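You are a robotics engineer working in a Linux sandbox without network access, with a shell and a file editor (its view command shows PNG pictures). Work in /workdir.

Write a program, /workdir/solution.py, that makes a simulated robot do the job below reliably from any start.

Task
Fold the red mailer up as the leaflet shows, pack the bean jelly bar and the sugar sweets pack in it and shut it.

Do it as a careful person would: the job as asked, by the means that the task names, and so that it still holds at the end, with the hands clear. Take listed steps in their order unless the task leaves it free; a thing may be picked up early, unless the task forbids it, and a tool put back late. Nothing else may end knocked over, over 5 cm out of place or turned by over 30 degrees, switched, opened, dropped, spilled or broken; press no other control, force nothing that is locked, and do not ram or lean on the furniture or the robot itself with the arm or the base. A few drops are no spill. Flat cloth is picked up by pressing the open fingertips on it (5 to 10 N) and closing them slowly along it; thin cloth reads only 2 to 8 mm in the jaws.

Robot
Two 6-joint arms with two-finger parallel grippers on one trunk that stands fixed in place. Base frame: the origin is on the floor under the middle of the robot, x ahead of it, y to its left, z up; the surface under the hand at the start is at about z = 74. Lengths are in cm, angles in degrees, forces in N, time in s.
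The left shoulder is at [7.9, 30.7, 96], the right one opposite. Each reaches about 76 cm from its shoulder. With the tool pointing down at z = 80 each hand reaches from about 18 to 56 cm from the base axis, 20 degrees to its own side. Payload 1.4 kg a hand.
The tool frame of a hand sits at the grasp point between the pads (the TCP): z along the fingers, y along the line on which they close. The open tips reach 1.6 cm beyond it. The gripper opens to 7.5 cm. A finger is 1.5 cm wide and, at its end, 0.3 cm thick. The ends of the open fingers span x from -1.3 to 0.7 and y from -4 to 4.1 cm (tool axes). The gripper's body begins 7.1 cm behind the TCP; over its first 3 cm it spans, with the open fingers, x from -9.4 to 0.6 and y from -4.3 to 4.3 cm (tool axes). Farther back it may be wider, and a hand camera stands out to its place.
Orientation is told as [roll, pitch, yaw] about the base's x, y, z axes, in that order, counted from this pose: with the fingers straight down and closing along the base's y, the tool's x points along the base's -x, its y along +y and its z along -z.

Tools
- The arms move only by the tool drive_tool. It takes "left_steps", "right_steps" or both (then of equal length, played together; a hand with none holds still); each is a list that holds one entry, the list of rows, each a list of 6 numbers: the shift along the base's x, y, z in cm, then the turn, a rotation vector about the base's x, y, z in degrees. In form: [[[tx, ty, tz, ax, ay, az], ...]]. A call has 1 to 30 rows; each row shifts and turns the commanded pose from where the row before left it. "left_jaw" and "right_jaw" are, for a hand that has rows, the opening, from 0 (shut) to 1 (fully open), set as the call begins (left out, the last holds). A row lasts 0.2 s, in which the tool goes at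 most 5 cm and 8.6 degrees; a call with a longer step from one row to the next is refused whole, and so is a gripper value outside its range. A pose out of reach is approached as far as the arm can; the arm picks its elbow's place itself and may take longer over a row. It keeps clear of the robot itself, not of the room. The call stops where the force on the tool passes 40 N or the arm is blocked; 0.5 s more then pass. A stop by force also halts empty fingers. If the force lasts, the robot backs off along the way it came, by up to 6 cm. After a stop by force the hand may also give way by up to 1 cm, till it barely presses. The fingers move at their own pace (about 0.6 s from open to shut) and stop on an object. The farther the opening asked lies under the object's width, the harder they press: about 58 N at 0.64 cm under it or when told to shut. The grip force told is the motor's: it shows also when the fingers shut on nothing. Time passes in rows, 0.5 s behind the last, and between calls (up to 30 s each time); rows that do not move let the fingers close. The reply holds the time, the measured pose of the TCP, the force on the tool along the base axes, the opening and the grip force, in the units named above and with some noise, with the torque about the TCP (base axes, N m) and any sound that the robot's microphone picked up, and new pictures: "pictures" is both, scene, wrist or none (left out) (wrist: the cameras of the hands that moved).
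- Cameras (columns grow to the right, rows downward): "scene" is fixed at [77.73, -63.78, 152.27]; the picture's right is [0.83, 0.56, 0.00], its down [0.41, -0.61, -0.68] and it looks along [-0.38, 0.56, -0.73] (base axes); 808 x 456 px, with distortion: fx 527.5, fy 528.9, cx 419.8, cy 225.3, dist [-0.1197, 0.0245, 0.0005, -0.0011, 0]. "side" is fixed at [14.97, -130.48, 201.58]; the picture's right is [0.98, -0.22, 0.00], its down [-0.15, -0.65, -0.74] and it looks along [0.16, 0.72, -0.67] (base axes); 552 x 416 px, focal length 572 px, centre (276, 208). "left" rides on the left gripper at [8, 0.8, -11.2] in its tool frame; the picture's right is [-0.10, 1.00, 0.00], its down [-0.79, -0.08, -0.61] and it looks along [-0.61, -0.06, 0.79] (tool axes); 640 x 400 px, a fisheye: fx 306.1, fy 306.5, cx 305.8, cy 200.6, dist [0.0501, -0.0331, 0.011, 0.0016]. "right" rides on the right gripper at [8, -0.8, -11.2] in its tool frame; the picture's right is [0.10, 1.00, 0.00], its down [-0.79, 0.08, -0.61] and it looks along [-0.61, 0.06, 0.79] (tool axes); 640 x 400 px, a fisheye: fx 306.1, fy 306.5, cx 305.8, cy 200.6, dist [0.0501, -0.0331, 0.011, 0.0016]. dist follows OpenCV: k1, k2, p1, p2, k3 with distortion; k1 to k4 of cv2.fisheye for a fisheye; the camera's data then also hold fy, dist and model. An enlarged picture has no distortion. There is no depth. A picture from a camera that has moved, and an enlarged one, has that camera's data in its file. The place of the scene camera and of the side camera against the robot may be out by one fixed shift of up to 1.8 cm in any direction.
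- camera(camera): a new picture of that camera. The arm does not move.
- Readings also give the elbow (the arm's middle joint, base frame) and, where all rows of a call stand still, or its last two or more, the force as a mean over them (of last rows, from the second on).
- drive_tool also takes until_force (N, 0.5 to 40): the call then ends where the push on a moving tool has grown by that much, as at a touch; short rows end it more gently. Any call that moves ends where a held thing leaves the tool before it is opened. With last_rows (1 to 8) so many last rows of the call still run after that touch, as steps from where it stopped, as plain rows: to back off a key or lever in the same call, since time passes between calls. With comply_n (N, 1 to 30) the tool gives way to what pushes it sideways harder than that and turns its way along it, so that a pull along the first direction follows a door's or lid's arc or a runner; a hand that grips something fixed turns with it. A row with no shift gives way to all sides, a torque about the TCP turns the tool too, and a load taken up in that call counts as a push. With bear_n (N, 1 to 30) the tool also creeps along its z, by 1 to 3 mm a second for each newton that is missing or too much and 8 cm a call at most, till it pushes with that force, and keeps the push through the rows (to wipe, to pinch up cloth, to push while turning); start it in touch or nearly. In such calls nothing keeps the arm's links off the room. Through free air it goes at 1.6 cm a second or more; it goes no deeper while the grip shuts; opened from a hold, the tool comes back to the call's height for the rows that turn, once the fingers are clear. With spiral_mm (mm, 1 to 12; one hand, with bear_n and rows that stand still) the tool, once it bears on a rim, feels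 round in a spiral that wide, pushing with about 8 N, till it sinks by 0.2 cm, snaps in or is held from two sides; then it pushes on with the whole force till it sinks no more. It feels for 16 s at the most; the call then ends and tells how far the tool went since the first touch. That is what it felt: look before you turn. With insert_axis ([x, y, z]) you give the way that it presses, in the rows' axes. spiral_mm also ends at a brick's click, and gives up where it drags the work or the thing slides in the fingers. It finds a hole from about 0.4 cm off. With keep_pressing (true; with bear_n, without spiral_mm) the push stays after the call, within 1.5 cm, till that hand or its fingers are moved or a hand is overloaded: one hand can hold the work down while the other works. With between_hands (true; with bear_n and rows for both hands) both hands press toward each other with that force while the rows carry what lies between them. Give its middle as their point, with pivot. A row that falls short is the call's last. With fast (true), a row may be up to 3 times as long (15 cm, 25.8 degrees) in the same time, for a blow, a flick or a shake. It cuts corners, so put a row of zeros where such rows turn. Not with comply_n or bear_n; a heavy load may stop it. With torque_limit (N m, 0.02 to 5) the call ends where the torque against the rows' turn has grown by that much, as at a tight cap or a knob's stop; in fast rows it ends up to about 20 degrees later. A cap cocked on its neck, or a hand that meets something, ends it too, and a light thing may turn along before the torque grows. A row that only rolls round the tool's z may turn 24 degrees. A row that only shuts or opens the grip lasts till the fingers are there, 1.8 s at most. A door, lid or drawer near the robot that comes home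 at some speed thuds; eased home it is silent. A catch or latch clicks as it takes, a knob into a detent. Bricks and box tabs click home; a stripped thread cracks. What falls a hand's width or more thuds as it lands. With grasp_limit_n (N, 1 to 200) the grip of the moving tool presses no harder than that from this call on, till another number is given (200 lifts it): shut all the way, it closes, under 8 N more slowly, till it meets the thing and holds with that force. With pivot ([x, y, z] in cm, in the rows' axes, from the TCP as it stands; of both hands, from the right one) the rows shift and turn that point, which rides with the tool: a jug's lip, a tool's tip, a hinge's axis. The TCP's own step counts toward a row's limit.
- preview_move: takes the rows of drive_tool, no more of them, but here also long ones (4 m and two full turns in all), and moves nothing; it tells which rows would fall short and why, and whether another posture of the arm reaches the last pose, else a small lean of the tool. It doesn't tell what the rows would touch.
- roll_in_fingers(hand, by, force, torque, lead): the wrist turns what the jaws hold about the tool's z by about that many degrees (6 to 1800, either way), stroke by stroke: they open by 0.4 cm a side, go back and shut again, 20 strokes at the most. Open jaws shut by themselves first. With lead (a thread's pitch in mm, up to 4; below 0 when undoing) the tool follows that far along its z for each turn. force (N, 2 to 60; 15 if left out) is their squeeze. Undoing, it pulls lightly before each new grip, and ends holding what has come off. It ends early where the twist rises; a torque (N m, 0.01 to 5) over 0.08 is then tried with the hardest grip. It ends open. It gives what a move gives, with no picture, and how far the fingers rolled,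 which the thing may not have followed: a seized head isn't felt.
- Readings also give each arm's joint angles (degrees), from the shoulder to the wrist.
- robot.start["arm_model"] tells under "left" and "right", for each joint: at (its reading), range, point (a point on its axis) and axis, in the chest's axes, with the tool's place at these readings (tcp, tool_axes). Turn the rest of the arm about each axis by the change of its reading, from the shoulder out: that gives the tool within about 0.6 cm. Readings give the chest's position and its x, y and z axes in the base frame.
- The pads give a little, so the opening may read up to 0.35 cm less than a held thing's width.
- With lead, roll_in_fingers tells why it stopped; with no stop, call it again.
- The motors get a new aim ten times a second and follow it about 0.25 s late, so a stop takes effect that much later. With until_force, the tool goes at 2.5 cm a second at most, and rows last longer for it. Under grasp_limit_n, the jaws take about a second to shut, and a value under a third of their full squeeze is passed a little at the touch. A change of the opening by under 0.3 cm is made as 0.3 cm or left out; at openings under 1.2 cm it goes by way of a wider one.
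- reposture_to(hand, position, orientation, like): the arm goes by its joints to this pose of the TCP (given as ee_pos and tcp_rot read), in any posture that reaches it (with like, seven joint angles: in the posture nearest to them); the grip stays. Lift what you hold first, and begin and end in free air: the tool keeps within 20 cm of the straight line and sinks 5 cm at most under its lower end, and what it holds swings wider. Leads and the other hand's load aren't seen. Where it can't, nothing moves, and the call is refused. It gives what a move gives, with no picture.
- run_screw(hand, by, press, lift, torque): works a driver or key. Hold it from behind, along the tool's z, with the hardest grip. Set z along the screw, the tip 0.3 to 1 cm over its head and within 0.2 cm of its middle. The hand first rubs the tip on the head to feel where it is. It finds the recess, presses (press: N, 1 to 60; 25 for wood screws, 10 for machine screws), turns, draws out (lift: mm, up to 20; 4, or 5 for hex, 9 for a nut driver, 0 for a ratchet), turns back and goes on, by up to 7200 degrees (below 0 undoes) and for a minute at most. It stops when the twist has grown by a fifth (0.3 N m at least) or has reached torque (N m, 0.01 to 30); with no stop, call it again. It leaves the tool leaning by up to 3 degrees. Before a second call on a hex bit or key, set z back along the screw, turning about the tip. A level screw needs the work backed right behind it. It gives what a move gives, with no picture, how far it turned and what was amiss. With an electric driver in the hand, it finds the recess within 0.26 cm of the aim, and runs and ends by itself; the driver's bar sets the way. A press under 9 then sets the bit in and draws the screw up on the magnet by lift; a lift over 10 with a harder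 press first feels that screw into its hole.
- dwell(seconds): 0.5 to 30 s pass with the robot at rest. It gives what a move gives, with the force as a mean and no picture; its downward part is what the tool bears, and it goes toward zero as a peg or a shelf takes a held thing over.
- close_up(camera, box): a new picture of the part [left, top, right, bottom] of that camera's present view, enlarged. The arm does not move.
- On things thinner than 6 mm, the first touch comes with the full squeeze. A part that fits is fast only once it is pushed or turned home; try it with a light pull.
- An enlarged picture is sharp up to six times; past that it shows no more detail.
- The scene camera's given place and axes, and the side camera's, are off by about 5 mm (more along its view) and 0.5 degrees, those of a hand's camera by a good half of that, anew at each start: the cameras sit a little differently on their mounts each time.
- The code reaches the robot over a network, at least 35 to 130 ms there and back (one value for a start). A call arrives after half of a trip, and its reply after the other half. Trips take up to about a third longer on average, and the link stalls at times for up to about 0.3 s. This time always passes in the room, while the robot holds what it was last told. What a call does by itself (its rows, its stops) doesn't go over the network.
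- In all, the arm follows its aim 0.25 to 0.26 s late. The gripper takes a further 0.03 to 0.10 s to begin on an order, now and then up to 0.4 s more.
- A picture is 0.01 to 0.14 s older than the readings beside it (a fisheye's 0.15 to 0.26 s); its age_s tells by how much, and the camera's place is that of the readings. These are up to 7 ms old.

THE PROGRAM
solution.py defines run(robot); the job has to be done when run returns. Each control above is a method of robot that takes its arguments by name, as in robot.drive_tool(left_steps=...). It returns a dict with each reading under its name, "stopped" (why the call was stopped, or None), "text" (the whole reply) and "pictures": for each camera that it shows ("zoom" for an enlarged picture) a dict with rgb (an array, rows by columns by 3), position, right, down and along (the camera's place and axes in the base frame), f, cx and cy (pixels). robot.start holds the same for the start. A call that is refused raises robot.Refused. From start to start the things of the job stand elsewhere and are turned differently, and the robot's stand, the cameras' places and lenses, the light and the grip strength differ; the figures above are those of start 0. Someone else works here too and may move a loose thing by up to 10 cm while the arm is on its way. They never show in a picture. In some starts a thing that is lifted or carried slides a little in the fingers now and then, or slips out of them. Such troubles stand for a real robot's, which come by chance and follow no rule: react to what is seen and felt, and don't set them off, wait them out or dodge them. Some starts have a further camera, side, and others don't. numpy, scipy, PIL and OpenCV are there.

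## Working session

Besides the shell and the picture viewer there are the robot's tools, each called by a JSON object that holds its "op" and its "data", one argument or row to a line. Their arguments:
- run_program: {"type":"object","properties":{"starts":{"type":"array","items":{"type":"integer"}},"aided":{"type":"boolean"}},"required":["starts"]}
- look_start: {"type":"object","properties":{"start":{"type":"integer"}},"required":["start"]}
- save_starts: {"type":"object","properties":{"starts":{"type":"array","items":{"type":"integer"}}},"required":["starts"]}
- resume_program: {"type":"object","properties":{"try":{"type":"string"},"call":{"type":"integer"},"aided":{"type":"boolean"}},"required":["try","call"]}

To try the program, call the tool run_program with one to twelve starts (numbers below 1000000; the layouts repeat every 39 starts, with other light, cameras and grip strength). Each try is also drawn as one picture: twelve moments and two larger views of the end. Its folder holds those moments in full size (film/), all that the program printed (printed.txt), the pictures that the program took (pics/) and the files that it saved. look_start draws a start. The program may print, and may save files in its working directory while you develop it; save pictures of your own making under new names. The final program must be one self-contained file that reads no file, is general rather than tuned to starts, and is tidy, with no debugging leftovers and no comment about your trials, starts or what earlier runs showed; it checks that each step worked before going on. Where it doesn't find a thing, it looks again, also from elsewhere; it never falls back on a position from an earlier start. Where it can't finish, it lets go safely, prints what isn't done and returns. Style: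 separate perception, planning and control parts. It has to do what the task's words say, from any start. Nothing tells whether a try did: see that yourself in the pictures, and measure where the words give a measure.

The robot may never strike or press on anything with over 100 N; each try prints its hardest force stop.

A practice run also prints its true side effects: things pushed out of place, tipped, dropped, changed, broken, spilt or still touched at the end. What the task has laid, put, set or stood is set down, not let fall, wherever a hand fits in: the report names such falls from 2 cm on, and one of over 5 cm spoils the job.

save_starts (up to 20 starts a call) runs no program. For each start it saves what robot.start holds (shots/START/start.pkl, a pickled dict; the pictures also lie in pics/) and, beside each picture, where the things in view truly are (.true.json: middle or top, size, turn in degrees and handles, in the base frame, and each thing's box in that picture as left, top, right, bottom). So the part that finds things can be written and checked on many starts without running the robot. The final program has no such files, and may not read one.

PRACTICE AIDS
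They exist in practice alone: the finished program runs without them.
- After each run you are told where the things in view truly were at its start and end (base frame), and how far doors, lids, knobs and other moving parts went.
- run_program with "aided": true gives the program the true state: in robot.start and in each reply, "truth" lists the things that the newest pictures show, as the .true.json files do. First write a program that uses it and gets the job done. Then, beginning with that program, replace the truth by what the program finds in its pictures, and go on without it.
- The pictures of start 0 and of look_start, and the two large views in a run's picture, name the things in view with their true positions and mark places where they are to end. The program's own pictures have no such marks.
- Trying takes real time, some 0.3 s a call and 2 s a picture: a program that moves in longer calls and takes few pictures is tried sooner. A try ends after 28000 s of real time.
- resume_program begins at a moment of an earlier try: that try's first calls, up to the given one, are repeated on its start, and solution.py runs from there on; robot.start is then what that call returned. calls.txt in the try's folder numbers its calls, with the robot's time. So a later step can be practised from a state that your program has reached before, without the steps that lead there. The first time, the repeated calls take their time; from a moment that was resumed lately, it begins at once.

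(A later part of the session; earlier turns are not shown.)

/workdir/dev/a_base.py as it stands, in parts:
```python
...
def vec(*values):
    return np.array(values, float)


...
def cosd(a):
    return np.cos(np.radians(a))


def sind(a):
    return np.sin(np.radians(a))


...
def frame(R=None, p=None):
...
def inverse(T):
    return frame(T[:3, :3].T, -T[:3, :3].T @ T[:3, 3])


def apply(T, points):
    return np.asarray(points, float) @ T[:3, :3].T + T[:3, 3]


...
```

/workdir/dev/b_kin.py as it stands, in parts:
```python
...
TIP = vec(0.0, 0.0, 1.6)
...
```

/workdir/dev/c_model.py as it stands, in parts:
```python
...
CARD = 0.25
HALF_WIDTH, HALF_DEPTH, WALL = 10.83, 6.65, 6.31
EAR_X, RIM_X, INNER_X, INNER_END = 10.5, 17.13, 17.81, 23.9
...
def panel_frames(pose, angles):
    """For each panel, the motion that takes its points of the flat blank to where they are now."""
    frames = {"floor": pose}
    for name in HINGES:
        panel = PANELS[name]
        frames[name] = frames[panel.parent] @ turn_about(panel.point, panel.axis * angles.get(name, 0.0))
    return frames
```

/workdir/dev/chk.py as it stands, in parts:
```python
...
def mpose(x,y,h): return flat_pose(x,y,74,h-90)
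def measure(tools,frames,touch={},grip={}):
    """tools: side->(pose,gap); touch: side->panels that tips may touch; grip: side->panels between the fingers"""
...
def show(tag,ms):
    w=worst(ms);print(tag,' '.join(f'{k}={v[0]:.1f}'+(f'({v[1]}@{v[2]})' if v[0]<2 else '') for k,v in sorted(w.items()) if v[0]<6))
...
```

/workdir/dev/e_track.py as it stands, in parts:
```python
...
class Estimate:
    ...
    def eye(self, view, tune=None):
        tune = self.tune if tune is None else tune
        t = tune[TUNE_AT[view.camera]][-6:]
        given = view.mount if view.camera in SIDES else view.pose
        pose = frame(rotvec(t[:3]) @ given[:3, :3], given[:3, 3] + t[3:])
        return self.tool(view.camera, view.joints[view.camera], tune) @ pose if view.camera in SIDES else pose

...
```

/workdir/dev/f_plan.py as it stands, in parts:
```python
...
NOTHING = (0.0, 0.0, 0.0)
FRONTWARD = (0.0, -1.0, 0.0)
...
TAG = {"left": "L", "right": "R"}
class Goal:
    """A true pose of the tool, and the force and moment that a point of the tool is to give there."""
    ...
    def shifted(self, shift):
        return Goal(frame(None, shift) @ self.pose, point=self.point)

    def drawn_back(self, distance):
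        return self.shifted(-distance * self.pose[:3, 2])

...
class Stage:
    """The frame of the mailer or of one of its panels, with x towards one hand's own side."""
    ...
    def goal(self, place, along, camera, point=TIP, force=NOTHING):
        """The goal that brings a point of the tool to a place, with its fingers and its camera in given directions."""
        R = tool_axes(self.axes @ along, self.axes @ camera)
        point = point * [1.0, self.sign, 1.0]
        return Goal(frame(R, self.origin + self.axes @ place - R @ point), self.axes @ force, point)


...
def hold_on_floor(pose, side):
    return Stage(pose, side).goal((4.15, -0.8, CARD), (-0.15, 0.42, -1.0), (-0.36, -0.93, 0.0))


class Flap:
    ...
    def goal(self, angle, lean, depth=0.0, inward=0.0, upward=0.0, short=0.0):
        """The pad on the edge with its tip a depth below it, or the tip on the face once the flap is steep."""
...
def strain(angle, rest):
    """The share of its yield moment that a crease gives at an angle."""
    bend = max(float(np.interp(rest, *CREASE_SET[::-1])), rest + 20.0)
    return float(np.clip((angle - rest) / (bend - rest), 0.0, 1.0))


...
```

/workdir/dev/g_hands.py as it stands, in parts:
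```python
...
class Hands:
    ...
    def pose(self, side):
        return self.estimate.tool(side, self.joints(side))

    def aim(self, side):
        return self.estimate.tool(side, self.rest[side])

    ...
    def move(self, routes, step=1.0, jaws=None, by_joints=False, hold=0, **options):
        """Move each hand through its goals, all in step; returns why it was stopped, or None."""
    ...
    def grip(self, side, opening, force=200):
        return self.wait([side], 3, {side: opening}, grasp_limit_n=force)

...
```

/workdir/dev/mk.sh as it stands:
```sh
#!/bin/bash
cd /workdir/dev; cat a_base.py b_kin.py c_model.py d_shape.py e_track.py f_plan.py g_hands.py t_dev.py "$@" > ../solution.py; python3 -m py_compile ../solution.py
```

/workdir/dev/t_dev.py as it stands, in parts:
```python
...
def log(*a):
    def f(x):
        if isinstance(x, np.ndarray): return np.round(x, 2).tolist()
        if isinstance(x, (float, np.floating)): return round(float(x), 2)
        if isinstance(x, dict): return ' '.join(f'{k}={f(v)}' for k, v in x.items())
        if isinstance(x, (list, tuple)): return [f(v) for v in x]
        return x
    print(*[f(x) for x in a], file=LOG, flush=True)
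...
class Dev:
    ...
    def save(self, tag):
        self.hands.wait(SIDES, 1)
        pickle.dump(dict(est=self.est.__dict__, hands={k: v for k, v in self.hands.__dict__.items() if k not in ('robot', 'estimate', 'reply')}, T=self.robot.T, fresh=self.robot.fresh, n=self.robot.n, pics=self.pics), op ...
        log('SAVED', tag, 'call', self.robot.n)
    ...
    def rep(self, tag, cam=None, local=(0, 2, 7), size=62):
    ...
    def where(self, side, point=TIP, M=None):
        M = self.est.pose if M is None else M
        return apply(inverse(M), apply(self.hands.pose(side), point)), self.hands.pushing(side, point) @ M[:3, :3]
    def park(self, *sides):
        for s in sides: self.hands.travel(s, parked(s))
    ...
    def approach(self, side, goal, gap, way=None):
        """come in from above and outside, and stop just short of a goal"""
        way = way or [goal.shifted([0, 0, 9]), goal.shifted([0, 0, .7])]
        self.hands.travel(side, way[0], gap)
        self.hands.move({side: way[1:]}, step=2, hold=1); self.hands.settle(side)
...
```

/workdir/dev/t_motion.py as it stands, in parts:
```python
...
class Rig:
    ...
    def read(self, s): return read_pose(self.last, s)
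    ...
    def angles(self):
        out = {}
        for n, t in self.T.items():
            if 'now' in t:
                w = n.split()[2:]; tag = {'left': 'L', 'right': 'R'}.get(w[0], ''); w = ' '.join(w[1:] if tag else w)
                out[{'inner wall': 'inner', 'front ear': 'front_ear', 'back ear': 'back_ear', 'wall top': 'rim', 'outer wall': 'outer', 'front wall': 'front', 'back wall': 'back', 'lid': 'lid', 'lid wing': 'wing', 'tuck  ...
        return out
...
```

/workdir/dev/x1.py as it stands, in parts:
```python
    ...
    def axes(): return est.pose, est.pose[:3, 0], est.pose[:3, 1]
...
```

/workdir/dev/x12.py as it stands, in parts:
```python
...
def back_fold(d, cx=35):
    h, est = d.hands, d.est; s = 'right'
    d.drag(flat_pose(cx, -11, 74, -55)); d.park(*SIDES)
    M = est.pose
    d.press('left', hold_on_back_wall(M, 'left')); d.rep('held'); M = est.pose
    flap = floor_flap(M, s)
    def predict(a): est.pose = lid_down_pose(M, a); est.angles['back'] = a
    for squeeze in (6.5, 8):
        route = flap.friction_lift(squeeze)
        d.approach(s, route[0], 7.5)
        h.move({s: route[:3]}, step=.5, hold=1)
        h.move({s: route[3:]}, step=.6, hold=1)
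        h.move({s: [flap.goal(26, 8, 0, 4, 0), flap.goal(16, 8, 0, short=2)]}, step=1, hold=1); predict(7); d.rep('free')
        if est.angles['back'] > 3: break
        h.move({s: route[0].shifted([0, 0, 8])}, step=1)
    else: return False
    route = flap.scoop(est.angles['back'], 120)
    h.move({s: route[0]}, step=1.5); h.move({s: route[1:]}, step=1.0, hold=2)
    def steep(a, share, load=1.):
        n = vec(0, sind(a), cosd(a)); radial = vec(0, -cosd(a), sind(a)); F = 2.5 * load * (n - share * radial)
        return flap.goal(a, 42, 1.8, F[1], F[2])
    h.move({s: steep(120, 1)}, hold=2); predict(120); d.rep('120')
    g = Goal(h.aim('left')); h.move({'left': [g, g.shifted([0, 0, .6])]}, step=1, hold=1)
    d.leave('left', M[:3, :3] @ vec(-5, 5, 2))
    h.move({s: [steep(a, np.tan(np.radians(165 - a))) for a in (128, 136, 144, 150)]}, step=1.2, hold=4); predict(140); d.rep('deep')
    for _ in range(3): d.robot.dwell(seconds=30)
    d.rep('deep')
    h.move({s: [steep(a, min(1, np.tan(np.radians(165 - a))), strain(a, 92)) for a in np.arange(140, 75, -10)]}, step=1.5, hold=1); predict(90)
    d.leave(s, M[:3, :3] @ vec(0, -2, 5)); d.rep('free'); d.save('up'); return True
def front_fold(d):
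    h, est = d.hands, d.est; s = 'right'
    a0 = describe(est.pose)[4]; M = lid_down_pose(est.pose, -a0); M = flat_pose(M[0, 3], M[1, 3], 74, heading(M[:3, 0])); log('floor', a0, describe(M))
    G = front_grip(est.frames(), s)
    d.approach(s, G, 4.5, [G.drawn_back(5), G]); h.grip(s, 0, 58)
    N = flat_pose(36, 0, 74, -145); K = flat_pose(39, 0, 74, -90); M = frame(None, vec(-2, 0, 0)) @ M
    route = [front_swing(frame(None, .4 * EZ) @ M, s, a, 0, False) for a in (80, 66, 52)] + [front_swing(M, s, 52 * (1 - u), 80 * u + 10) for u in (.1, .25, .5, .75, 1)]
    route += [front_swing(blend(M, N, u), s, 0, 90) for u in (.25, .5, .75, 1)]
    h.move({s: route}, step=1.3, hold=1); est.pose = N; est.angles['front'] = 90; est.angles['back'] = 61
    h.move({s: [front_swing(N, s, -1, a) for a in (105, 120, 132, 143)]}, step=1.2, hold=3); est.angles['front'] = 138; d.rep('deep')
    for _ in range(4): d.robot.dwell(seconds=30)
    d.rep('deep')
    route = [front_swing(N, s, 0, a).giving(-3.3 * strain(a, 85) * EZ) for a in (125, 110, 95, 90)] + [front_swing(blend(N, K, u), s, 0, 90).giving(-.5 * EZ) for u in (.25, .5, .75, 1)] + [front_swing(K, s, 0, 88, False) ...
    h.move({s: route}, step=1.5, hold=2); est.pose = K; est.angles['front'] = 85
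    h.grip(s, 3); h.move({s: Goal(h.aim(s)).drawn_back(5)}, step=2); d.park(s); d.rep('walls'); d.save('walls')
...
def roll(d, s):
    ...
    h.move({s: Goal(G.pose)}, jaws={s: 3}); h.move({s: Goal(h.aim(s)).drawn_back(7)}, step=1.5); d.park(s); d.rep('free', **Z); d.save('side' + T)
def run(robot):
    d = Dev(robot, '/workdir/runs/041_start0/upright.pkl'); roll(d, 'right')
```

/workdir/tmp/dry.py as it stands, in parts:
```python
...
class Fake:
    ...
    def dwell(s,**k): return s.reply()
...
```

```bash
cd /workdir; python3 - <<'E'
s=open('dev/x12.py').read()
a=s.index("    g = Goal(h.aim('left')); h.move({'left': [g, g.shifted([0, 0, .6])]}")
b=s.index("def front_fold")
new='''    for secs in (0, 120, 240, 240):
        for _ in range(secs // 30): d.robot.dwell(seconds=30)
        d.rep(f'held {secs}')
        h.move({s: [flap.goal(a, 42, 1.8, 2.5 * strain(a, 85), 0) for a in (110, 100, 90, 80, 70, 55)]}, step=1.5, hold=3); predict(80); d.rep('released')
        h.move({s: [flap.goal(a, 42, 1.8, 2.5 * strain(a, 75), 0) for a in (70, 85, 100)] + [steep(110, 1), steep(120, 1)]}, step=1.2, hold=2); predict(120)
    d.rep('end'); d.save('held')
'''
s=s[:a]+new+s[b:]
s=s[:s.index("def run(robot)")]+'''def run(robot):
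    d = Dev(robot, '/workdir/runs/019_start0/flat.pkl'); back_fold(d)
'''
open('dev/x13.py','w').write(s)
E
dev/mk.sh x13.py
```

```text
(no output)
```

{"op": "resume_program", "data": {
  "try": "019_start0",
  "call": 57,
  "aided": true
}}

```text
start 0: the program ran to its end; ended at 804 s after 66 calls; force stops 0; side effects: gift front is still touched; gift back is still touched; picture: runs/043_start0/film.png
truly, at the start (base frame, cm): red mailer middle [33.7, -12.4, 74.1], turned -80.0 degrees; bean jelly bar middle [48.9, 19.3, 74.9], turned 72.0 degrees; red mailer inside top [34.1, -12.3, 74.3], turned -80.0 degrees; sugar sweets pack middle [55.3, -33.0, 74.9], turned 94.0 degrees; red mailer right inner wall middle [37.3, -33.0, 74.1], turned to 0.0 degrees (shut 90.0, open 0.0); red mailer right front ear middle [26.5, -27.4, 74.1], turned to -0.0 degrees (shut 90.0, open 0.0); red mailer right wall top middle [36.7, -29.6, 74.1], turned to 0.0 degrees (shut 90.0, open 0.0); red mailer right outer wall middle [36.1, -26.2, 74.1], turned to 0.0 degrees (shut 90.0, open 0.0); red mailer left inner wall middle [30.0, 8.2, 74.1], turned to 0.0 degrees (shut 90.0, open 0.0); red mailer left wall top middle [30.6, 4.8, 74.1], turned to 0.0 degrees (shut 90.0, open 0.0); red mailer right back ear middle [45.5, -24.0, 74.1], turned to 0.0 degrees (shut 90.0, open 0.0); red mailer left outer wall middle [31.2, 1.4, 74.1], turned to 0.0 degrees (shut 90.0, open 0.0); red mailer left back ear middle [40.9, 2.5, 74.1], turned to 0.0 degrees (shut 90.0, open 0.0); red mailer front wall middle [24.0, -14.1, 74.1], turned to 0.0 degrees (shut 90.0, open 0.0)
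truly, at the end (base frame, cm): red mailer middle [42.9, -5.3, 79.9], turned -59.0 degrees; bean jelly bar middle [47.7, 21.3, 74.9], turned 58.0 degrees; red mailer inside top [42.8, -5.3, 79.5], turned -59.0 degrees; sugar sweets pack middle [55.3, -33.0, 74.9], turned 94.0 degrees; red mailer front wall middle [47.3, -2.6, 88.2], turned to 1.4 degrees (shut 90.0, open 0.0); red mailer back wall middle [42.6, -5.4, 74.2], turned to 120.9 degrees (shut 90.0, open 0.0); red mailer lid middle [50.9, -0.4, 74.2], turned to 0.5 degrees (shut 90.0, open 0.0); red mailer left back ear middle [35.5, 6.0, 74.2], turned to 0.1 degrees (shut 90.0, open 0.0); red mailer left lid wing middle [44.8, 10.0, 74.2], turned to 0.5 degrees (shut 90.0, open 0.0); red mailer left outer wall middle [35.6, 6.7, 79.9], turned to -0.0 degrees (shut 90.0, open 0.0); red mailer right front ear middle [54.2, -14.2, 88.1], turned to 0.0 degrees (shut 90.0, open 0.0); red mailer left wall top middle [33.8, 9.7, 79.9], turned to 0.0 degrees (shut 90.0, open 0.0); red mailer left front ear middle [40.3, 8.9, 88.1], turned to 0.0 degrees (shut 90.0, open 0.0); red mailer tuck flap middle [58.8, 4.3, 74.2], turned to -0.0 degrees (shut 90.0, open 0.0); red mailer right outer wall middle [50.1, -17.3, 79.9], turned to 0.0 degrees (shut 90.0, open 0.0); red mailer left inner wall middle [32.1, 12.6, 79.9], turned to 0.0 degrees (shut 90.0, open 0.0)
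truly, parts that move: red mailer right inner wall turns from 90 (shut) to 0 (open) degrees: 0 at the start, 0 to 0 on the way, -0 at the end; red mailer right front ear turns from 90 (shut) to 0 (open) degrees: -0 at the start, -0 to -0 on the way, 0 at the end; red mailer right wall top turns from 90 (shut) to 0 (open) degrees: 0 at the start, 0 to 0 on the way, -0 at the end; red mailer right outer wall turns from 90 (shut) to 0 (open) degrees: 0 at the start, 0 to 0 on the way, 0 at the end; red mailer left inner wall turns from 90 (shut) to 0 (open) degrees: 0 at the start, 0 to 0 on the way, 0 at the end; red mailer left wall top turns from 90 (shut) to 0 (open) degrees: 0 at the start, 0 to 0 on the way, 0 at the end; red mailer right back ear turns from 90 (shut) to 0 (open) degrees: 0 at the start, 0 to 0 on the way, 0 at the end; red mailer left outer wall turns from 90 (shut) to 0 (open) degrees: 0 at the start, -0.4 to 0.3 on the way, -0 at the end
```

```bash
cd /workdir; R=$(ls -d runs/* | tail -1); cut -c1-200 $R/log.txt; tail -1 $R/calls.txt
```

```text
[64] dragged: [34.1, -10.5, 74.0, 30.7, 0.0] 
[72] held: [34.2, -10.5, 74.0, 30.7, 0.0] 
[80] free: [34.2, -10.5, 74.9, 30.9, 7.2] back=7.0
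[85] 120: [42.8, -5.4, 80.0, 31.1, 121.0] front=2.7 back=120.5
[86] held 0: [42.8, -5.4, 80.0, 31.1, 121.0] 
[88] released: [37.1, -8.8, 80.0, 30.9, 61.9] back=61.6
[94] held 120: [42.8, -5.3, 80.0, 31.1, 121.3] back=120.9
[96] released: [37.8, -8.3, 80.4, 31.0, 69.9] back=69.5
[106] held 240: [42.8, -5.3, 79.9, 31.1, 121.7] back=121.4
[108] released: [37.9, -8.3, 80.4, 31.1, 70.4] back=70.0
[118] held 240: [42.8, -5.3, 79.9, 31.1, 121.8] back=121.3
[120] released: [37.9, -8.3, 80.4, 31.1, 70.4] back=70.1
[122] end: [42.8, -5.3, 80.0, 31.1, 121.3] back=120.9
SAVED held call 123
123 803.5 s drive_tool
```

```bash
cd /workdir; cut -c1-220 runs/040_start0/log.txt; echo; cut -c1-220 runs/041_start0/log.txt; echo; cut -c1-220 runs/042_start0/log.txt
```

```text
[230] lifted: [39.0, -0.5, 74.0, -0.6, 0.0] front=73.5 back=65.9 lid=8.5 front_earR=81.9 back_earR=77.0 outerR=10.9 rimR=42.6 innerR=14.8 front_earL=76.9 back_earL=75.7
     [[19.65, -0.93, 7.33], [-3.69, 0.13, -1.82]]
[232] free: [39.0, -0.5, 74.0, -0.6, 0.0] outerR=0.0 rimR=18.0 innerR=0.6
[235] turn: [39.0, -0.5, 74.0, -0.6, 0.0] outerR=7.8 rimR=47.8 innerR=12.4
[237] turn: [39.0, -0.5, 74.0, -0.6, 0.0] outerR=10.5 rimR=79.9
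[239] turn: [39.0, -0.5, 74.0, -0.6, 0.0] back_earR=78.9 outerR=-0.0 rimR=128.9 innerR=10.3
[241] turn: [39.0, -0.5, 74.0, -0.6, 0.0] front_earR=102.0 back_earR=100.6 rimR=156.6 innerR=14.5
[243] free: [39.0, -0.5, 74.0, -0.6, 0.0] front_earR=81.9 back_earR=77.0 rimR=84.2 innerR=1.5
[249] lifted: [39.0, -0.5, 74.0, -0.7, 0.0] outerR=48.7
     [[14.86, -0.76, 5.03], [-5.14, -0.39, -2.15]]
[251] free: [39.0, -0.5, 74.0, -0.7, 0.0] outerR=21.0
  [252] stops so far: 1, the hardest at 44 N
  [252] stopped in row 12 (left hand): the force on the tool passed its limit at 44 N (the readings are from after the stop); the commanded pose is now the measured one
  [253] stops so far: 2, the hardest at 44 N
  [253] stopped in row 12 (right hand): the arm was blocked; the commanded pose is now the measured one
  [254] stops so far: 3, the hardest at 44 N
  [254] stopped in row 14 (right hand): the arm was blocked; the commanded pose is now the measured one
[255] nudged: [33.0, -1.8, 75.8, 95.7, 14.3] front=65.9 back=15.5 front_earR=110.6 back_earR=53.9 outerR=97.7 rimR=30.0 innerR=-2.6 back_earL=70.3
  [256] stops so far: 3, the hardest at 44 N
[257] free: [32.4, -5.1, 77.3, 86.7, 16.5] front=50.3 front_earR=161.3 back_earR=60.0 outerR=120.7 rimR=5.9 innerR=-12.1 outerL=8.8
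  [258] right hand out of reach, approached as far as the arm can: row 5 (row 5: the arm would meet the other arm; short by 1.4 cm and 6.0 degrees)
  [258] stops so far: 3, the hardest at 44 N
  [259] right hand out of reach, approached as far as the arm can: row 1 (row 1: the arm would meet the other arm; short by 1.9 cm and 5.0 degrees)
  [259] stops so far: 3, the hardest at 44 N
  [260] right hand out of reach, approached as far as the arm can: row 1 (row 1: the arm would meet the other arm; short by 1.2 cm and 4.0 degrees)
  [260] stops so far: 3, the hardest at 44 N
[261] nudged: [32.4, -3.8, 74.2, 90.8, 1.5] front=39.8 front_earR=155.3 outerR=126.5 rimR=-20.4 outerL=3.8
  [262] right hand out of reach, approached as far as the arm can: row 1 (row 1: the arm would meet the other arm; short by 1.2 cm and 6.0 degrees)
  [262] stops so far: 3, the hardest at 44 N
[263] free: [32.4, -3.8, 74.2, 90.7, 1.5] 
  [264] stops so far: 3, the hardest at 44 N
SAVED upright call 264
  [265] right hand out of reach, approached as far as the arm can: row 5 (row 5: joint 4 at its end (1 is at the shoulder); short by 0.5 cm and 6.0 degrees)
  [265] stops so far: 3, the hardest at 44 N
  [266] right hand out of reach, approached as far as the arm can: row 1 (row 1: joint 4 at its end (1 is at the shoulder); short by 1.5 cm and 4.0 degrees)
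  [266] stops so far: 3, the hardest at 44 N
  [267] right hand out of reach, approached as far as the arm can: row 1 (row 1: joint 4 at its end (1 is at the shoulder); short by 0.8 cm and 3.0 degrees)
  [267] stops so far: 3, the hardest at 44 N

[253] out: [39.0, -0.5, 74.0, -0.7, 0.0] front=73.5 back=64.6 lid=8.5 front_earR=81.9 back_earR=77.0 outerR=21.0 rimR=84.2 innerR=1.5 front_earL=76.9 back_earL=75.7
[259] nudged: [39.0, -0.5, 74.0, -0.7, 0.0] front=89.7
[261] free: [39.0, -0.5, 74.0, -0.8, 0.0] front=84.9
  [262] right hand out of reach, approached as far as the arm can: row 19 (row 19: joint 4 at its end (1 is at the shoulder); short by 0.5 cm and 2.0 degrees)
[267] nudged: [39.0, -0.5, 74.0, -0.6, 0.0] back=87.9 wingR=3.9
[269] free: [39.0, -0.5, 74.0, -0.6, 0.0] back=82.0 wingR=1.3
SAVED upright call 270
  [271] right hand out of reach, approached as far as the arm can: row 11 (row 11: joint 4 at its end (1 is at the shoulder); short by 2.7 cm and 2.0 degrees)
[278] raised 44 -1.2: [39.0, -0.5, 74.0, -0.6, 0.0] back=80.2 outerR=47.9
     7.45 [[14.33, -1.25, 3.76], [-0.03, -0.35, 4.15]] [14.6, -1.0, 3.56] 0
[282] raised 76 -1.4: [39.0, -0.5, 74.0, -0.6, 0.0] front=82.4 back=77.1 front_earR=87.1 back_earR=86.7 outerR=77.2 rimR=80.8
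     7.45 [[12.19, -1.34, 5.12], [-1.91, -0.07, 1.43]] [12.19, -1.0, 5.04] 0
[286] raised 88 -1.0: [39.0, -0.5, 74.0, -0.5, 0.0] front_earR=89.5 back_earR=100.3 outerR=87.6 rimR=73.6
     7.45 [[11.27, -1.36, 5.25], [-2.55, 0.14, 1.26]] [11.13, -1.0, 5.22] 0
SAVED raisedR call 287
[289] roll 85 4.5: [39.0, -0.5, 74.0, -0.5, 0.0] back=78.5 front_earR=121.8 back_earR=108.9 outerR=93.4 rimR=67.8 innerR=8.7
     4.56 [[10.62, -1.35, 5.77], [-3.36, 1.06, -2.74]] [11.04, -1.0, 5.22] 0
[291] roll 100 4.5: [39.0, -0.5, 74.0, -0.5, 0.0] front_earR=124.6 innerR=14.3
     4.59 [[10.59, -1.29, 5.45], [-5.04, 2.48, -9.24]] [11.03, -1.0, 4.27] 0
[293] roll 115 4.3: [39.0, -0.5, 74.0, -0.5, 0.0] innerR=17.6
     4.43 [[10.62, -1.18, 5.09], [-7.28, 4.03, -14.14]] [11.01, -1.0, 3.32] 0
[295] roll 135 3.4: [39.0, -0.5, 74.0, -0.5, 0.0] back=80.0 rimR=55.4 innerR=42.4
     3.67 [[10.44, -1.16, 5.59], [-6.15, 5.11, -17.56]] [11.01, -1.0, 3.32] 0
[297] roll 155 2.4: [39.0, -0.5, 74.0, -0.4, 0.0] front_earR=122.7 rimR=52.3 innerR=47.7
     3.43 [[9.97, -1.15, 6.28], [-3.94, 5.94, -18.84]] [11.01, -1.0, 3.32] 0

  [271] right hand out of reach, approached as far as the arm can: row 11 (row 11: joint 4 at its end (1 is at the shoulder); short by 2.7 cm and 2.0 degrees)
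[278] raised 44 -1.2: [39.0, -0.5, 74.0, -0.6, 0.0] front=84.3 back=80.0 lid=8.3 front_earR=82.1 back_earR=78.5 outerR=48.7 rimR=84.2 front_earL=76.9 back_earL=75.6
     7.45 [[14.3, -1.14, 3.86], [-0.32, -0.47, 3.21]] [14.6, -1.0, 3.56] 0
[282] raised 73 -1.5: [39.0, -0.5, 74.0, -0.6, 0.0] front=82.5 back=77.1 front_earR=86.6 back_earR=85.2 outerR=74.6
     7.45 [[12.43, -1.24, 5.05], [-1.73, -0.1, 2.25]] [12.44, -1.0, 4.97] 0
SAVED raisedR call 283
[285] roll 73 85 5.1 0.0: [39.0, -0.5, 74.0, -0.6, 0.0] rimR=81.9
     5.13 [[12.38, -1.2, 5.31], [-1.06, 0.05, 1.28]] [12.44, -1.0, 4.97] 0
[287] roll 73 98 5.0 0.1: [39.0, -0.5, 74.0, -0.6, 0.0] back_earR=94.6 outerR=79.8 innerR=3.2
     5.13 [[11.89, -1.09, 4.85], [-0.91, 0.2, -1.94]] [12.22, -1.0, 4.25] 0
[289] roll 74 110 4.8 0.4: [39.0, -0.5, 74.0, -0.5, 0.0] back=78.5 front_earR=91.0 back_earR=106.5 outerR=86.6
     4.86 [[11.4, -0.93, 4.58], [-0.62, 0.39, -3.25]] [11.96, -1.0, 3.61] 0
[291] roll 76 122 4.5 1.0: [39.0, -0.5, 74.0, -0.5, 0.0] back=80.8 front_earR=106.3 back_earR=116.2 outerR=92.0 rimR=79.0 innerR=6.1
     4.51 [[11.01, -0.83, 4.4], [-1.77, 1.67, -7.0]] [11.67, -1.0, 2.98] 0
[293] roll 79 135 3.8 1.6: [39.0, -0.5, 74.0, -0.5, 0.0] front_earR=123.4 back_earR=118.8 rimR=73.7 innerR=16.3
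     3.97 [[10.82, -0.83, 4.86], [-4.36, 4.67, -17.85]] [11.49, -1.0, 2.85] 0
```

```bash
cd /workdir; sed -n '/^def roll_over/,/^# ---/p' runs/038_start0/solution.py; sed -n '/^def side_up/,$p' runs/038_start0/solution.py; cat tmp/p7.py
```

```text
def roll_over(pose, side, outer, bend, y=-1.0):
    """One fingertip turns the inner wall over while the other finger backs the outer wall: the goal and the opening."""
    frames = side_frames(outer, bend)
    tip = apply(frames["innerR"], (INNER_X + 4.3, y, 0.0))
    lean = np.interp(bend, (60.0, 100.0, 135.0), (45.0, 27.0, 0.0))
    along, across = vec(-sind(lean), 0.0, -cosd(lean)), vec(cosd(lean), 0.0, -sind(lean))
    wall = apply(frames["outerR"], np.linspace((HALF_WIDTH, y, 0.0), (RIM_X, y, 0.0), 60)) - tip
    reached = wall[wall @ along < 0] @ across
    gap = min(float(np.max(reached)), OPENING) if bend > 55.0 else OPENING
    along[1] = np.interp(bend, (60.0, 100.0, 170.0), (0.3, 0.48, 0.6))
    force = vec(np.interp(bend, (20.0, 70.0, 180.0), (-2.0, -2.5, -1.5)), 0.0, np.interp(bend, (20.0, 70.0), (-0.5, -2.0)))
    return Stage(pose, side).goal(tip + across * gap / 2, along, FRONTWARD, force=force * np.clip(outer / 80.0, 0.3, 1.0)), gap


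# ----------------------------------------------------------------------------
def side_up(d, s):
    h, est = d.hands, d.est; T = TAG[s]; d.watch = ('outer' + T, 'rim' + T, 'inner' + T); M = est.pose
    flap = side_flap(M, s)
    for squeeze in (7, 8):
        route = flap.friction_lift(squeeze, 30)
        d.approach(s, route[0], 7.5)
        h.move({s: route[:3]}, step=.5, hold=1)
        h.move({s: route[3:]}, step=.6, hold=1); d.rep('lifted'); log('    ', d.where(s, route[-1].point, M))
        h.move({s: [flap.goal(22, 8, 0, 3, 0), flap.goal(14, 8, 0, short=2)]}, step=1, hold=1); est.angles['rim' + T] = 15; d.rep('free')
        rest = edge_angle(est, s, HALF_WIDTH)
        if rest > 4: break
        h.move({s: route[0].shifted([0, 0, 8])}, step=1)
    else: return False
    route = flap.scoop(rest, 85)
    h.move({s: route[0]}, step=1.5); h.move({s: route[1:]}, step=1.0, hold=2); d.rep('scooped')
    h.move({s: [flap.goal(a, 45, 1.8) for a in (70, 55, 45, 35)] + [flap.goal(35, 45, 1.8).drawn_back(6)]}, step=1.5); est.angles['outer' + T] = 38; d.rep('free')
    return True
def draw_up(d, s, wall, keep=False):
    h, est = d.hands, d.est; M = est.pose; name = wall + '_ear' + TAG[s]; a0, e0 = est.angles[wall], est.angles[name]; d.watch = (wall, name)
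    G = ear_grip(M, s, wall, a0, e0); d.approach(s, G, 3.0, [G.drawn_back(5), G]); h.grip(s, 0, 30); log('gap', h.gap(s))
    way = M[:3, 1] * (1 if wall == 'front' else -1)
    route = [ear_grip(M, s, wall, a0 + (92 - a0) * u, e0 + (90 - e0) * u).giving(1.5 * u * (way - .7 * EZ)) for u in (.3, .6, 1)]
    h.move({s: route + [route[-1].giving(way - 14 * EZ)] * keep}, step=.6, hold=2); d.rep('drawn', **Z); log('    ', d.where(s, vec(-.3, 0, .6), M))
    if keep: return
    G = ear_grip(M, s, wall, 87, 86); h.move({s: G}, step=.6); h.grip(s, 3); h.move({s: G.drawn_back(5)}, step=1.5); d.rep('free')
def nudge(d, s, wall='back'):
    h, est = d.hands, d.est; M = est.pose; A = dict(est.angles); a0 = A[wall]; d.watch = (wall,); P = NUDGE[wall]; top = {'back': 86, 'front': 91}[wall]
    G = P.goal(M, s, A, a0 - {'back': 5, 'front': 12}[wall]); d.approach(s, G, 0.0, [G.drawn_back(5), G])
    h.move({s: [P.goal(M, s, A, a, u) for a, u in zip(np.linspace(a0, top, 4), (.2, .5, .7, .8))]}, step=1.2, hold=1); est.angles[wall] = top; d.rep('nudged')
    G = P.goal(M, s, A, 70); h.move({s: [G, G.drawn_back(5)]}, step=1.5); est.angles[wall] = 82; d.rep('free')
def roll(d, s):
    h, est = d.hands, d.est; T = TAG[s]; M = est.pose; a0 = est.angles['outer' + T]; d.watch = ('outer' + T, 'rim' + T, 'inner' + T)
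    b0 = est.angles['rim' + T] + est.angles['inner' + T]; G = Goal(roll_over(M, s, a0 - 12, b0)[0].pose); d.approach(s, G, 7.5, [G.drawn_back(4), G])
    h.move({s: [roll_over(M, s, *a)[0] for a in ((a0, b0), (60, b0 + 4), (75, b0 + 6), (88, b0 + 10))]}, step=.8, hold=1); d.rep('raised', **Z); log('    ', d.where(s, TIP, M))
    if est.angles['outer' + T] < 82: return
    for bend in (40, 56, 72, 88, 104, 120, 135, 150, 165, 182):
        G, gap = roll_over(M, s, 90.5, bend)
        h.move({s: G}, jaws={s: gap}, step=.8, hold=1, grasp_limit_n=25); d.rep(f'roll {bend} {gap:.1f}', **Z); log('    ', h.gap(s), d.where(s, TIP, M), apply(inverse(M), apply(G.pose, TIP)))
        if bend > 80 and est.angles['rim' + T] + est.angles['inner' + T] < bend - 35: return
    h.grip(s, 0, 58); d.rep('hard', **Z); log('    ', h.gap(s))
    d.save('squeezed' + T)
    h.grip(s, 4); h.move({s: Goal(h.aim(s)).drawn_back(7)}, step=1.5); d.park(s); d.rep('free', **Z)
def run(robot):
    d = Dev(robot, '/workdir/runs/037_start0/ears.pkl')
    side_up(d, 'right'); nudge(d, 'right', 'front'); nudge(d, 'right', 'back'); d.save('upright'); roll(d, 'right')
exec(open('/workdir/dev/chk.py').read())
M=mpose(39,0,0)
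base=dict(front=84,back=84,lid=8,front_earR=90,front_earL=80,back_earL=80,back_earR=90,outerR=90,rimR=55,innerR=124)
def ms_for(p,yp,ly,extra={}):
    F=panel_frames(M,{**base,**extra})
    R=Stage(M,'right').goal((10.5,yp,3.0),(0,ly,-1),FRONTWARD).pose
    G=Stage(M,'left').goal((-10.4,p[0],6.9),(p[1],p[2],-1),rolled(0,p[3]))
    return [measure({'right':(R,.9),'left':(g.pose,0)},F,{'left':['outerR','rimR','innerR','back_earR','front_earR']},{'right':['outerR','rimR','innerR','front_earR','back_earR']}) for g in (G,G.shifted(1.5*EZ))]
for yp,ly in ((-1,.6),(-3,.6),(-3,.85)):
  for p0 in ([3,-1,0,0],[3,-1,0,-90],[3,-1,.3,-45],[3,-1,0,90]):
    x=opt(lambda p:ms_for(p,yp,ly),p0,[1,.3,.3,30],150);show((yp,ly),ms_for(x,yp,ly))
```

```bash
cd /workdir; cat >> dev/f_plan.py <<'E'


def roll_over(pose, side, outer, rim, inner, reach, lean, force=NOTHING, gap=None, y=-2.5):
    """One fingertip turns the inner wall over while the other finger backs the outer wall: the goal and the opening."""
    frames = panel_frames(np.eye(4), {"outerR": outer, "rimR": rim, "innerR": inner})
    spot = apply(frames["innerR"], (INNER_X + reach, y, 0.0))
    if gap is None:
        gap = HALF_WIDTH + CARD / 2 - spot[0]
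    thickness = np.interp(outer + rim + inner, (150.0, 200.0), (0.3, 0.0))
    corner = 0.5 * np.interp(outer + rim + inner, (100.0, 150.0, 210.0, 260.0), (0.0, 1.0, 1.0, 0.0))
    point = TIP + vec(corner, gap / 2 + thickness, 0.0)
    return Stage(pose, side).goal(spot, (-sind(lean), 0.22, -cosd(lean)), FRONTWARD, point, force), gap
E
python3 - <<'E'
s=open('/workdir/dev/x12.py').read()
s=s[:s.index("def roll(d, s)")]+'''def roll(d, s):
    h, est = d.hands, d.est; T = TAG[s]; M = est.pose; a0 = est.angles['outer' + T]; d.watch = ('outer' + T, 'rim' + T, 'inner' + T)
    r0, i0 = est.angles['rim' + T], est.angles['inner' + T]; out = Stage(M, s).axes[:, 0]
    def say(tag, G): d.rep(tag, **Z); log('    ', h.gap(s), d.where(s, G.point, M), apply(inverse(M), apply(G.pose, G.point)), h.clicks)
    G = roll_over(M, s, a0 - 12, r0, i0, 4.3, 50, gap=7.5)[0]; d.approach(s, G, 7.5, [G.drawn_back(4), G])
    route = [roll_over(M, s, a, r0 + b, i0 + b / 3, 4.3, l, (-f, 0, 0), 7.5)[0] for a, b, l, f in ((a0, 0, 50, .5), (60, 4, 45, 1), (75, 6, 45, 1.2), (85, 8, 40, 1.2))]
    h.move({s: route}, step=.8, hold=1); say('raised', route[-1])
    G = roll_over(M, s, 86, r0 + 8, i0 + 3, 2.0, 30, (-1.3, 0, -1.5), 7.5)[0]; h.move({s: G}, step=.8, hold=1); say('slid', G)
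    d.save('slid' + T); dx = e = 0
    for rim, inner, lean, fx, fz, gap in ((45, 12, 15, -1.5, -4.5, 7.5), (65, 14, 5, -1, -5.5, 7.5), (85, 15, 0, -1, -7, 5.5), (95, 20, 0, -1, -7, 3.5), (95, 40, 0, -1, -5, None), (92, 60, 0, -1, -4, None), (90, 78, 0, -1, -3, None), (90, 90, 0, -1, -3, None)):
        G, gap = roll_over(M, s, 90, rim, inner, 2.0, lean, (fx, 0, fz - e), gap)
        G = Goal(frame(None, dx * out) @ G.pose, G.force, G.point)
        h.move({s: G}, jaws={s: gap}, step=.8, hold=1, grasp_limit_n=30); say(f'roll {rim} {inner} {gap:.1f} e={e:.1f} dx={dx:.2f}', G)
        off = apply(h.pose(s), G.point) - apply(G.pose, G.point)
        if gap > 3: dx += .6 * out @ off
        e = np.clip(e + 3 * off[2], -3, 6)
        if rim > 80 and est.angles['rim' + T] + est.angles['inner' + T] < rim + inner - 45: return
    d.save('closed' + T)
    h.grip(s, 0, 30); say('hard', G)
    h.grip(s, 1.4); G = roll_over(M, s, 90, 90, 90, 4.0, 0, (-1, 0, -3), 1.3, -3)[0]; h.move({s: G}, step=.6, hold=1); say('deeper', G)
    h.grip(s, 0, 58); say('hard', G); d.save('squeezed' + T)
    h.move({s: Goal(G.pose)}, jaws={s: 3}); say('open', G); h.move({s: Goal(h.aim(s)).drawn_back(7)}, step=1.5); d.park(s); d.rep('free', **Z); d.save('side' + T)
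def run(robot):
    d = Dev(robot, '/workdir/runs/038_start0/upright.pkl'); roll(d, 'right')
'''
open('/workdir/dev/x14.py','w').write(s)
E
dev/mk.sh x14.py; cat > tmp/p8.py <<'E'
exec(open('/workdir/dev/chk.py').read())
M=mpose(39,-.5,0)
base=dict(front=84,back=83,lid=8,front_earR=90,front_earL=80,back_earL=80,back_earR=90)
L=hold_on_floor(M,'left').pose
for o,r,i,d,l,g in ((15,16,1,4.3,50,7.5),(27,16,1,4.3,50,7.5),(60,20,2,4.3,45,7.5),(85,24,4,4.3,40,7.5),(86,24,4,2,30,7.5),(90,45,12,2,15,7.5),(90,65,14,2,5,7.5),(90,85,15,2,0,5.5),(90,95,20,2,0,3.5),(90,95,40,2,0,None),(90,90,78,2,0,None),(90,90,90,2,0,None),(90,90,90,4,0,1.3)):
    F=panel_frames(M,{**base,'outerR':o,'rimR':r,'innerR':i});G,g=roll_over(M,'right',o,r,i,d,l,gap=g)
    show((o,r,i,round(g,1)),[measure({'right':(G.pose,g),'left':(L,0)},F,{'left':['floor'],'right':['outerR','rimR','innerR']},{'right':['outerR','rimR','innerR','front_earR','back_earR']} if i>70 else {})])
E
python3 tmp/p8.py; python3 tmp/dry.py 0 | tail -8
```

```text
(15, 16, 1, 7.5) lcard=1.6(front:28@0) ltable=5.9 ltrunk=5.7 rcard=1.2(innerR:3@0) rslack=4.6 rtable=-2.0(@0) rtrunk=5.3
(27, 16, 1, 7.5) lcard=1.6(front:28@0) ltable=5.9 ltrunk=5.7 rcard=1.2(innerR:3@0) rslack=4.6 rtable=3.2 rtrunk=5.3
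(60, 20, 2, 7.5) lcard=1.6(front:28@0) ltable=5.9 ltrunk=5.7 rcard=3.0 rslack=5.4
(85, 24, 4, 7.5) hands=5.6 lcard=1.6(front:28@0) ltable=5.9 ltrunk=5.7 rcard=2.5 rslack=5.7
(86, 24, 4, 7.5) hands=6.0 lcard=1.6(front:28@0) ltable=5.9 ltrunk=5.7 rcard=2.0 rslack=6.0
(90, 45, 12, 7.5) hands=5.1 lcard=1.6(front:28@0) ltable=5.9 ltrunk=5.7 rcard=1.6(wingR:12@0)
(90, 65, 14, 7.5) hands=4.6 lcard=1.6(front:28@0) ltable=5.9 ltrunk=5.7 rcard=1.6(tuck:48@0)
(90, 85, 15, 5.5) hands=3.9 lcard=1.6(front:28@0) ltable=5.9 ltrunk=5.7 rcard=0.3(tuck:48@0)
(90, 95, 20, 3.5) hands=3.3 lcard=1.6(front:28@0) ltable=5.9 ltrunk=5.7 rcard=0.2(tuck:48@0)
(90, 95, 40, np.float64(2.3)) hands=3.1 lcard=1.6(front:28@0) ltable=5.9 ltrunk=5.7 rcard=-0.2(front_earR:13@0)
(90, 90, 78, np.float64(1.3)) hands=3.2 lcard=1.6(front:28@0) ltable=5.9 ltrunk=5.7 rcard=0.7(tuck:48@0)
(90, 90, 90, np.float64(0.9)) hands=3.3 lcard=1.6(front:28@0) ltable=5.9 ltrunk=5.7 rcard=0.7(tuck:48@0)
(90, 90, 90, 1.3) hands=3.2 lcard=1.6(front:28@0) ltable=5.9 ltrunk=5.7 rcard=0.7(tuck:48@0)
calls 14 rows 53
```

```bash
cd /workdir; sed -i 's/(-sind(lean), 0.22, -cosd(lean))/(-sind(lean), 0.34, -cosd(lean))/' dev/f_plan.py; sed -i 's/a0 - 12, r0, i0, 4.3, 50/a0 - 7, r0, i0, 4.3, 45/; s/(a0, 0, 50, .5)/(a0, 0, 45, .5)/' dev/x14.py; dev/mk.sh x14.py; python3 tmp/p8.py | cut -c1-150 | sed 's/lcard.*ltrunk=5.7//'
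```

```text
(15, 16, 1, 7.5)  rcard=1.0(innerR:3@0) rslack=4.5 rtable=-2.2(@0) rtrunk=4.1
(27, 16, 1, 7.5)  rcard=1.0(innerR:3@0) rslack=4.6 rtable=3.0 rtrunk=4.1
(60, 20, 2, 7.5)  rcard=2.8 rslack=4.7 rtrunk=5.4
(85, 24, 4, 7.5) hands=5.6  rcard=3.7 rslack=4.8
(86, 24, 4, 7.5) hands=6.0  rcard=3.2 rslack=5.0
(90, 45, 12, 7.5) hands=5.1  rcard=2.8
(90, 65, 14, 7.5) hands=4.6  rcard=2.7
(90, 85, 15, 5.5) hands=3.8  rcard=2.7
(90, 95, 20, 3.5) hands=3.2  rcard=2.6
(90, 95, 40, np.float64(2.3)) hands=3.0  rcard=-0.2(front_earR:13@0) rtrunk=5.9
(90, 90, 78, np.float64(1.3)) hands=3.1  rcard=3.0 rtrunk=5.3
(90, 90, 90, np.float64(0.9)) hands=3.2  rcard=3.0 rtrunk=5.3
(90, 90, 90, 1.3) hands=3.0  rcard=3.0 rtrunk=4.5
```

{"op": "resume_program", "data": {
  "try": "038_start0",
  "call": 263,
  "aided": true
}}

```text
start 0: the program ran to its end; ended at 630 s after 21 calls; force stops 0; side effects: gift is still touched; gift right side is still touched; gift right inner is still touched; picture: runs/044_start0/film.png
truly, at the start (base frame, cm): red mailer middle [33.7, -12.4, 74.1], turned -80.0 degrees; bean jelly bar middle [48.9, 19.3, 74.9], turned 72.0 degrees; red mailer inside top [34.1, -12.3, 74.3], turned -80.0 degrees; sugar sweets pack middle [55.3, -33.0, 74.9], turned 94.0 degrees; red mailer right inner wall middle [37.3, -33.0, 74.1], turned to 0.0 degrees (shut 90.0, open 0.0); red mailer right front ear middle [26.5, -27.4, 74.1], turned to -0.0 degrees (shut 90.0, open 0.0); red mailer right wall top middle [36.7, -29.6, 74.1], turned to 0.0 degrees (shut 90.0, open 0.0); red mailer right outer wall middle [36.1, -26.2, 74.1], turned to 0.0 degrees (shut 90.0, open 0.0); red mailer left inner wall middle [30.0, 8.2, 74.1], turned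 to 0.0 degrees (shut 90.0, open 0.0); red mailer left wall top middle [30.6, 4.8, 74.1], turned to 0.0 degrees (shut 90.0, open 0.0); red mailer right back ear middle [45.5, -24.0, 74.1], turned to 0.0 degrees (shut 90.0, open 0.0); red mailer left outer wall middle [31.2, 1.4, 74.1], turned to 0.0 degrees (shut 90.0, open 0.0); red mailer left back ear middle [40.9, 2.5, 74.1], turned to 0.0 degrees (shut 90.0, open 0.0); red mailer front wall middle [24.0, -14.1, 74.1], turned to 0.0 degrees (shut 90.0, open 0.0)
truly, at the end (base frame, cm): red mailer middle [39.0, -0.5, 74.1], turned -91.0 degrees; bean jelly bar middle [51.7, 27.9, 74.9], turned 86.0 degrees; red mailer inside top [39.4, -0.5, 74.3], turned -91.0 degrees; sugar sweets pack middle [55.3, -33.0, 74.9], turned 94.0 degrees; red mailer right wall top middle [38.9, -10.8, 80.6], turned to 58.4 degrees (shut 90.0, open 0.0); red mailer right inner wall middle [38.9, -7.6, 79.8], turned to 47.7 degrees (shut 90.0, open 0.0); red mailer right front ear middle [34.7, -10.3, 77.5], turned to 103.2 degrees (shut 90.0, open 0.0); red mailer right outer wall middle [38.8, -11.3, 77.3], turned to 91.9 degrees (shut 90.0, open 0.0); red mailer front wall middle [31.9, -0.4, 77.2], turned to 82.0 degrees (shut 90.0, open 0.0); red mailer left front ear middle [34.9, 10.7, 77.5], turned to 76.9 degrees (shut 90.0, open 0.0); red mailer right back ear middle [43.1, -10.6, 77.6], turned to 99.7 degrees (shut 90.0, open 0.0); red mailer left back ear middle [43.4, 10.7, 77.6], turned to 75.7 degrees (shut 90.0, open 0.0); red mailer back wall middle [46.2, -0.6, 77.3], turned to 79.9 degrees (shut 90.0, open 0.0); red mailer left outer wall middle [39.1, 13.5, 74.2], turned to 0.0 degrees (shut 90.0, open 0.0);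 red mailer right lid wing middle [46.6, -12.7, 87.0], turned to 1.3 degrees (shut 90.0, open 0.0); red mailer left wall top middle [39.2, 17.0, 74.2], turned to -0.0 degrees (shut 90.0, open 0.0)
truly, parts that move: red mailer right inner wall turns from 90 (shut) to 0 (open) degrees: 0 at the start, 0 to 47.7 on the way, 47.7 at the end; red mailer right front ear turns from 90 (shut) to 0 (open) degrees: -0 at the start, -0 to 107.6 on the way, 103.2 at the end; red mailer right wall top turns from 90 (shut) to 0 (open) degrees: 0 at the start, 0 to 64.1 on the way, 58.4 at the end; red mailer right outer wall turns from 90 (shut) to 0 (open) degrees: 0 at the start, 0 to 92.5 on the way, 91.9 at the end; red mailer left inner wall turns from 90 (shut) to 0 (open) degrees: 0 at the start, 0 to 0.1 on the way, 0.1 at the end; red mailer left wall top turns from 90 (shut) to 0 (open) degrees: 0 at the start, 0 to 0 on the way, -0 at the end; red mailer right back ear turns from 90 (shut) to 0 (open) degrees: 0 at the start, 0 to 102.1 on the way, 99.7 at the end; red mailer left outer wall turns from 90 (shut) to 0 (open) degrees: 0 at the start, 0 to 0 on the way, 0 at the end
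```

```bash
cd /workdir; R=$(ls -d runs/* | tail -1); cut -c1-200 $R/log.txt | sed 's/\[39.0, -0.5, 74.0, -0.[0-9], 0.0\]//'
```

```text
[269] raised:  front=82.6 back=77.3 lid=9.4 front_earR=88.7 back_earR=88.3 outerR=85.2 rimR=23.6 innerR=4.2 front_earL=76.9 back_earL=75.7
     7.42 [[9.66, -2.28, 11.32], [-3.77, 0.57, -2.62]] [9.56, -2.5, 11.04] 0
[271] slid:  
     7.42 [[10.75, -2.39, 9.02], [-5.36, 1.2, -5.26]] [10.31, -2.5, 8.91] 0
SAVED slidR call 272
[274] roll 45 12 7.5 e=0.0 dx=0.00:  front_earR=101.2 back_earR=96.3 outerR=91.6 rimR=40.7 innerR=8.8
     7.42 [[9.21, -2.68, 7.98], [-4.1, 0.73, -9.0]] [8.74, -2.5, 8.1] 0
[276] roll 65 14 7.5 e=-0.4 dx=0.28:  front_earR=106.2 back_earR=101.9 rimR=64.1 innerR=11.7
     7.42 [[8.78, -2.73, 7.18], [-2.36, 0.76, -9.67]] [8.56, -2.5, 7.22] 0
[278] roll 85 15 5.5 e=-0.5 dx=0.42:  back=78.8 innerR=23.1
     5.45 [[8.84, -2.73, 6.95], [-2.35, 1.21, -13.11]] [8.58, -2.5, 6.26] 0
[280] roll 95 20 3.5 e=1.6 dx=0.57:  innerR=29.0
     3.46 [[8.88, -2.71, 6.82], [-2.08, 1.61, -16.41]] [8.86, -2.5, 5.63] 0
[282] roll 95 40 2.3 e=5.1 dx=0.58:  innerR=33.2
     2.4 [[9.05, -2.58, 6.77], [-2.27, 2.31, -21.58]] [9.23, -2.5, 5.04] 0
[284] roll 92 60 1.9 e=6.0 dx=0.58:  front_earR=103.2 back_earR=99.8 rimR=58.4 innerR=47.6
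     1.78 [[9.18, -2.29, 6.71], [-2.21, 2.66, -23.14]] [9.68, -2.5, 4.69] 0
```

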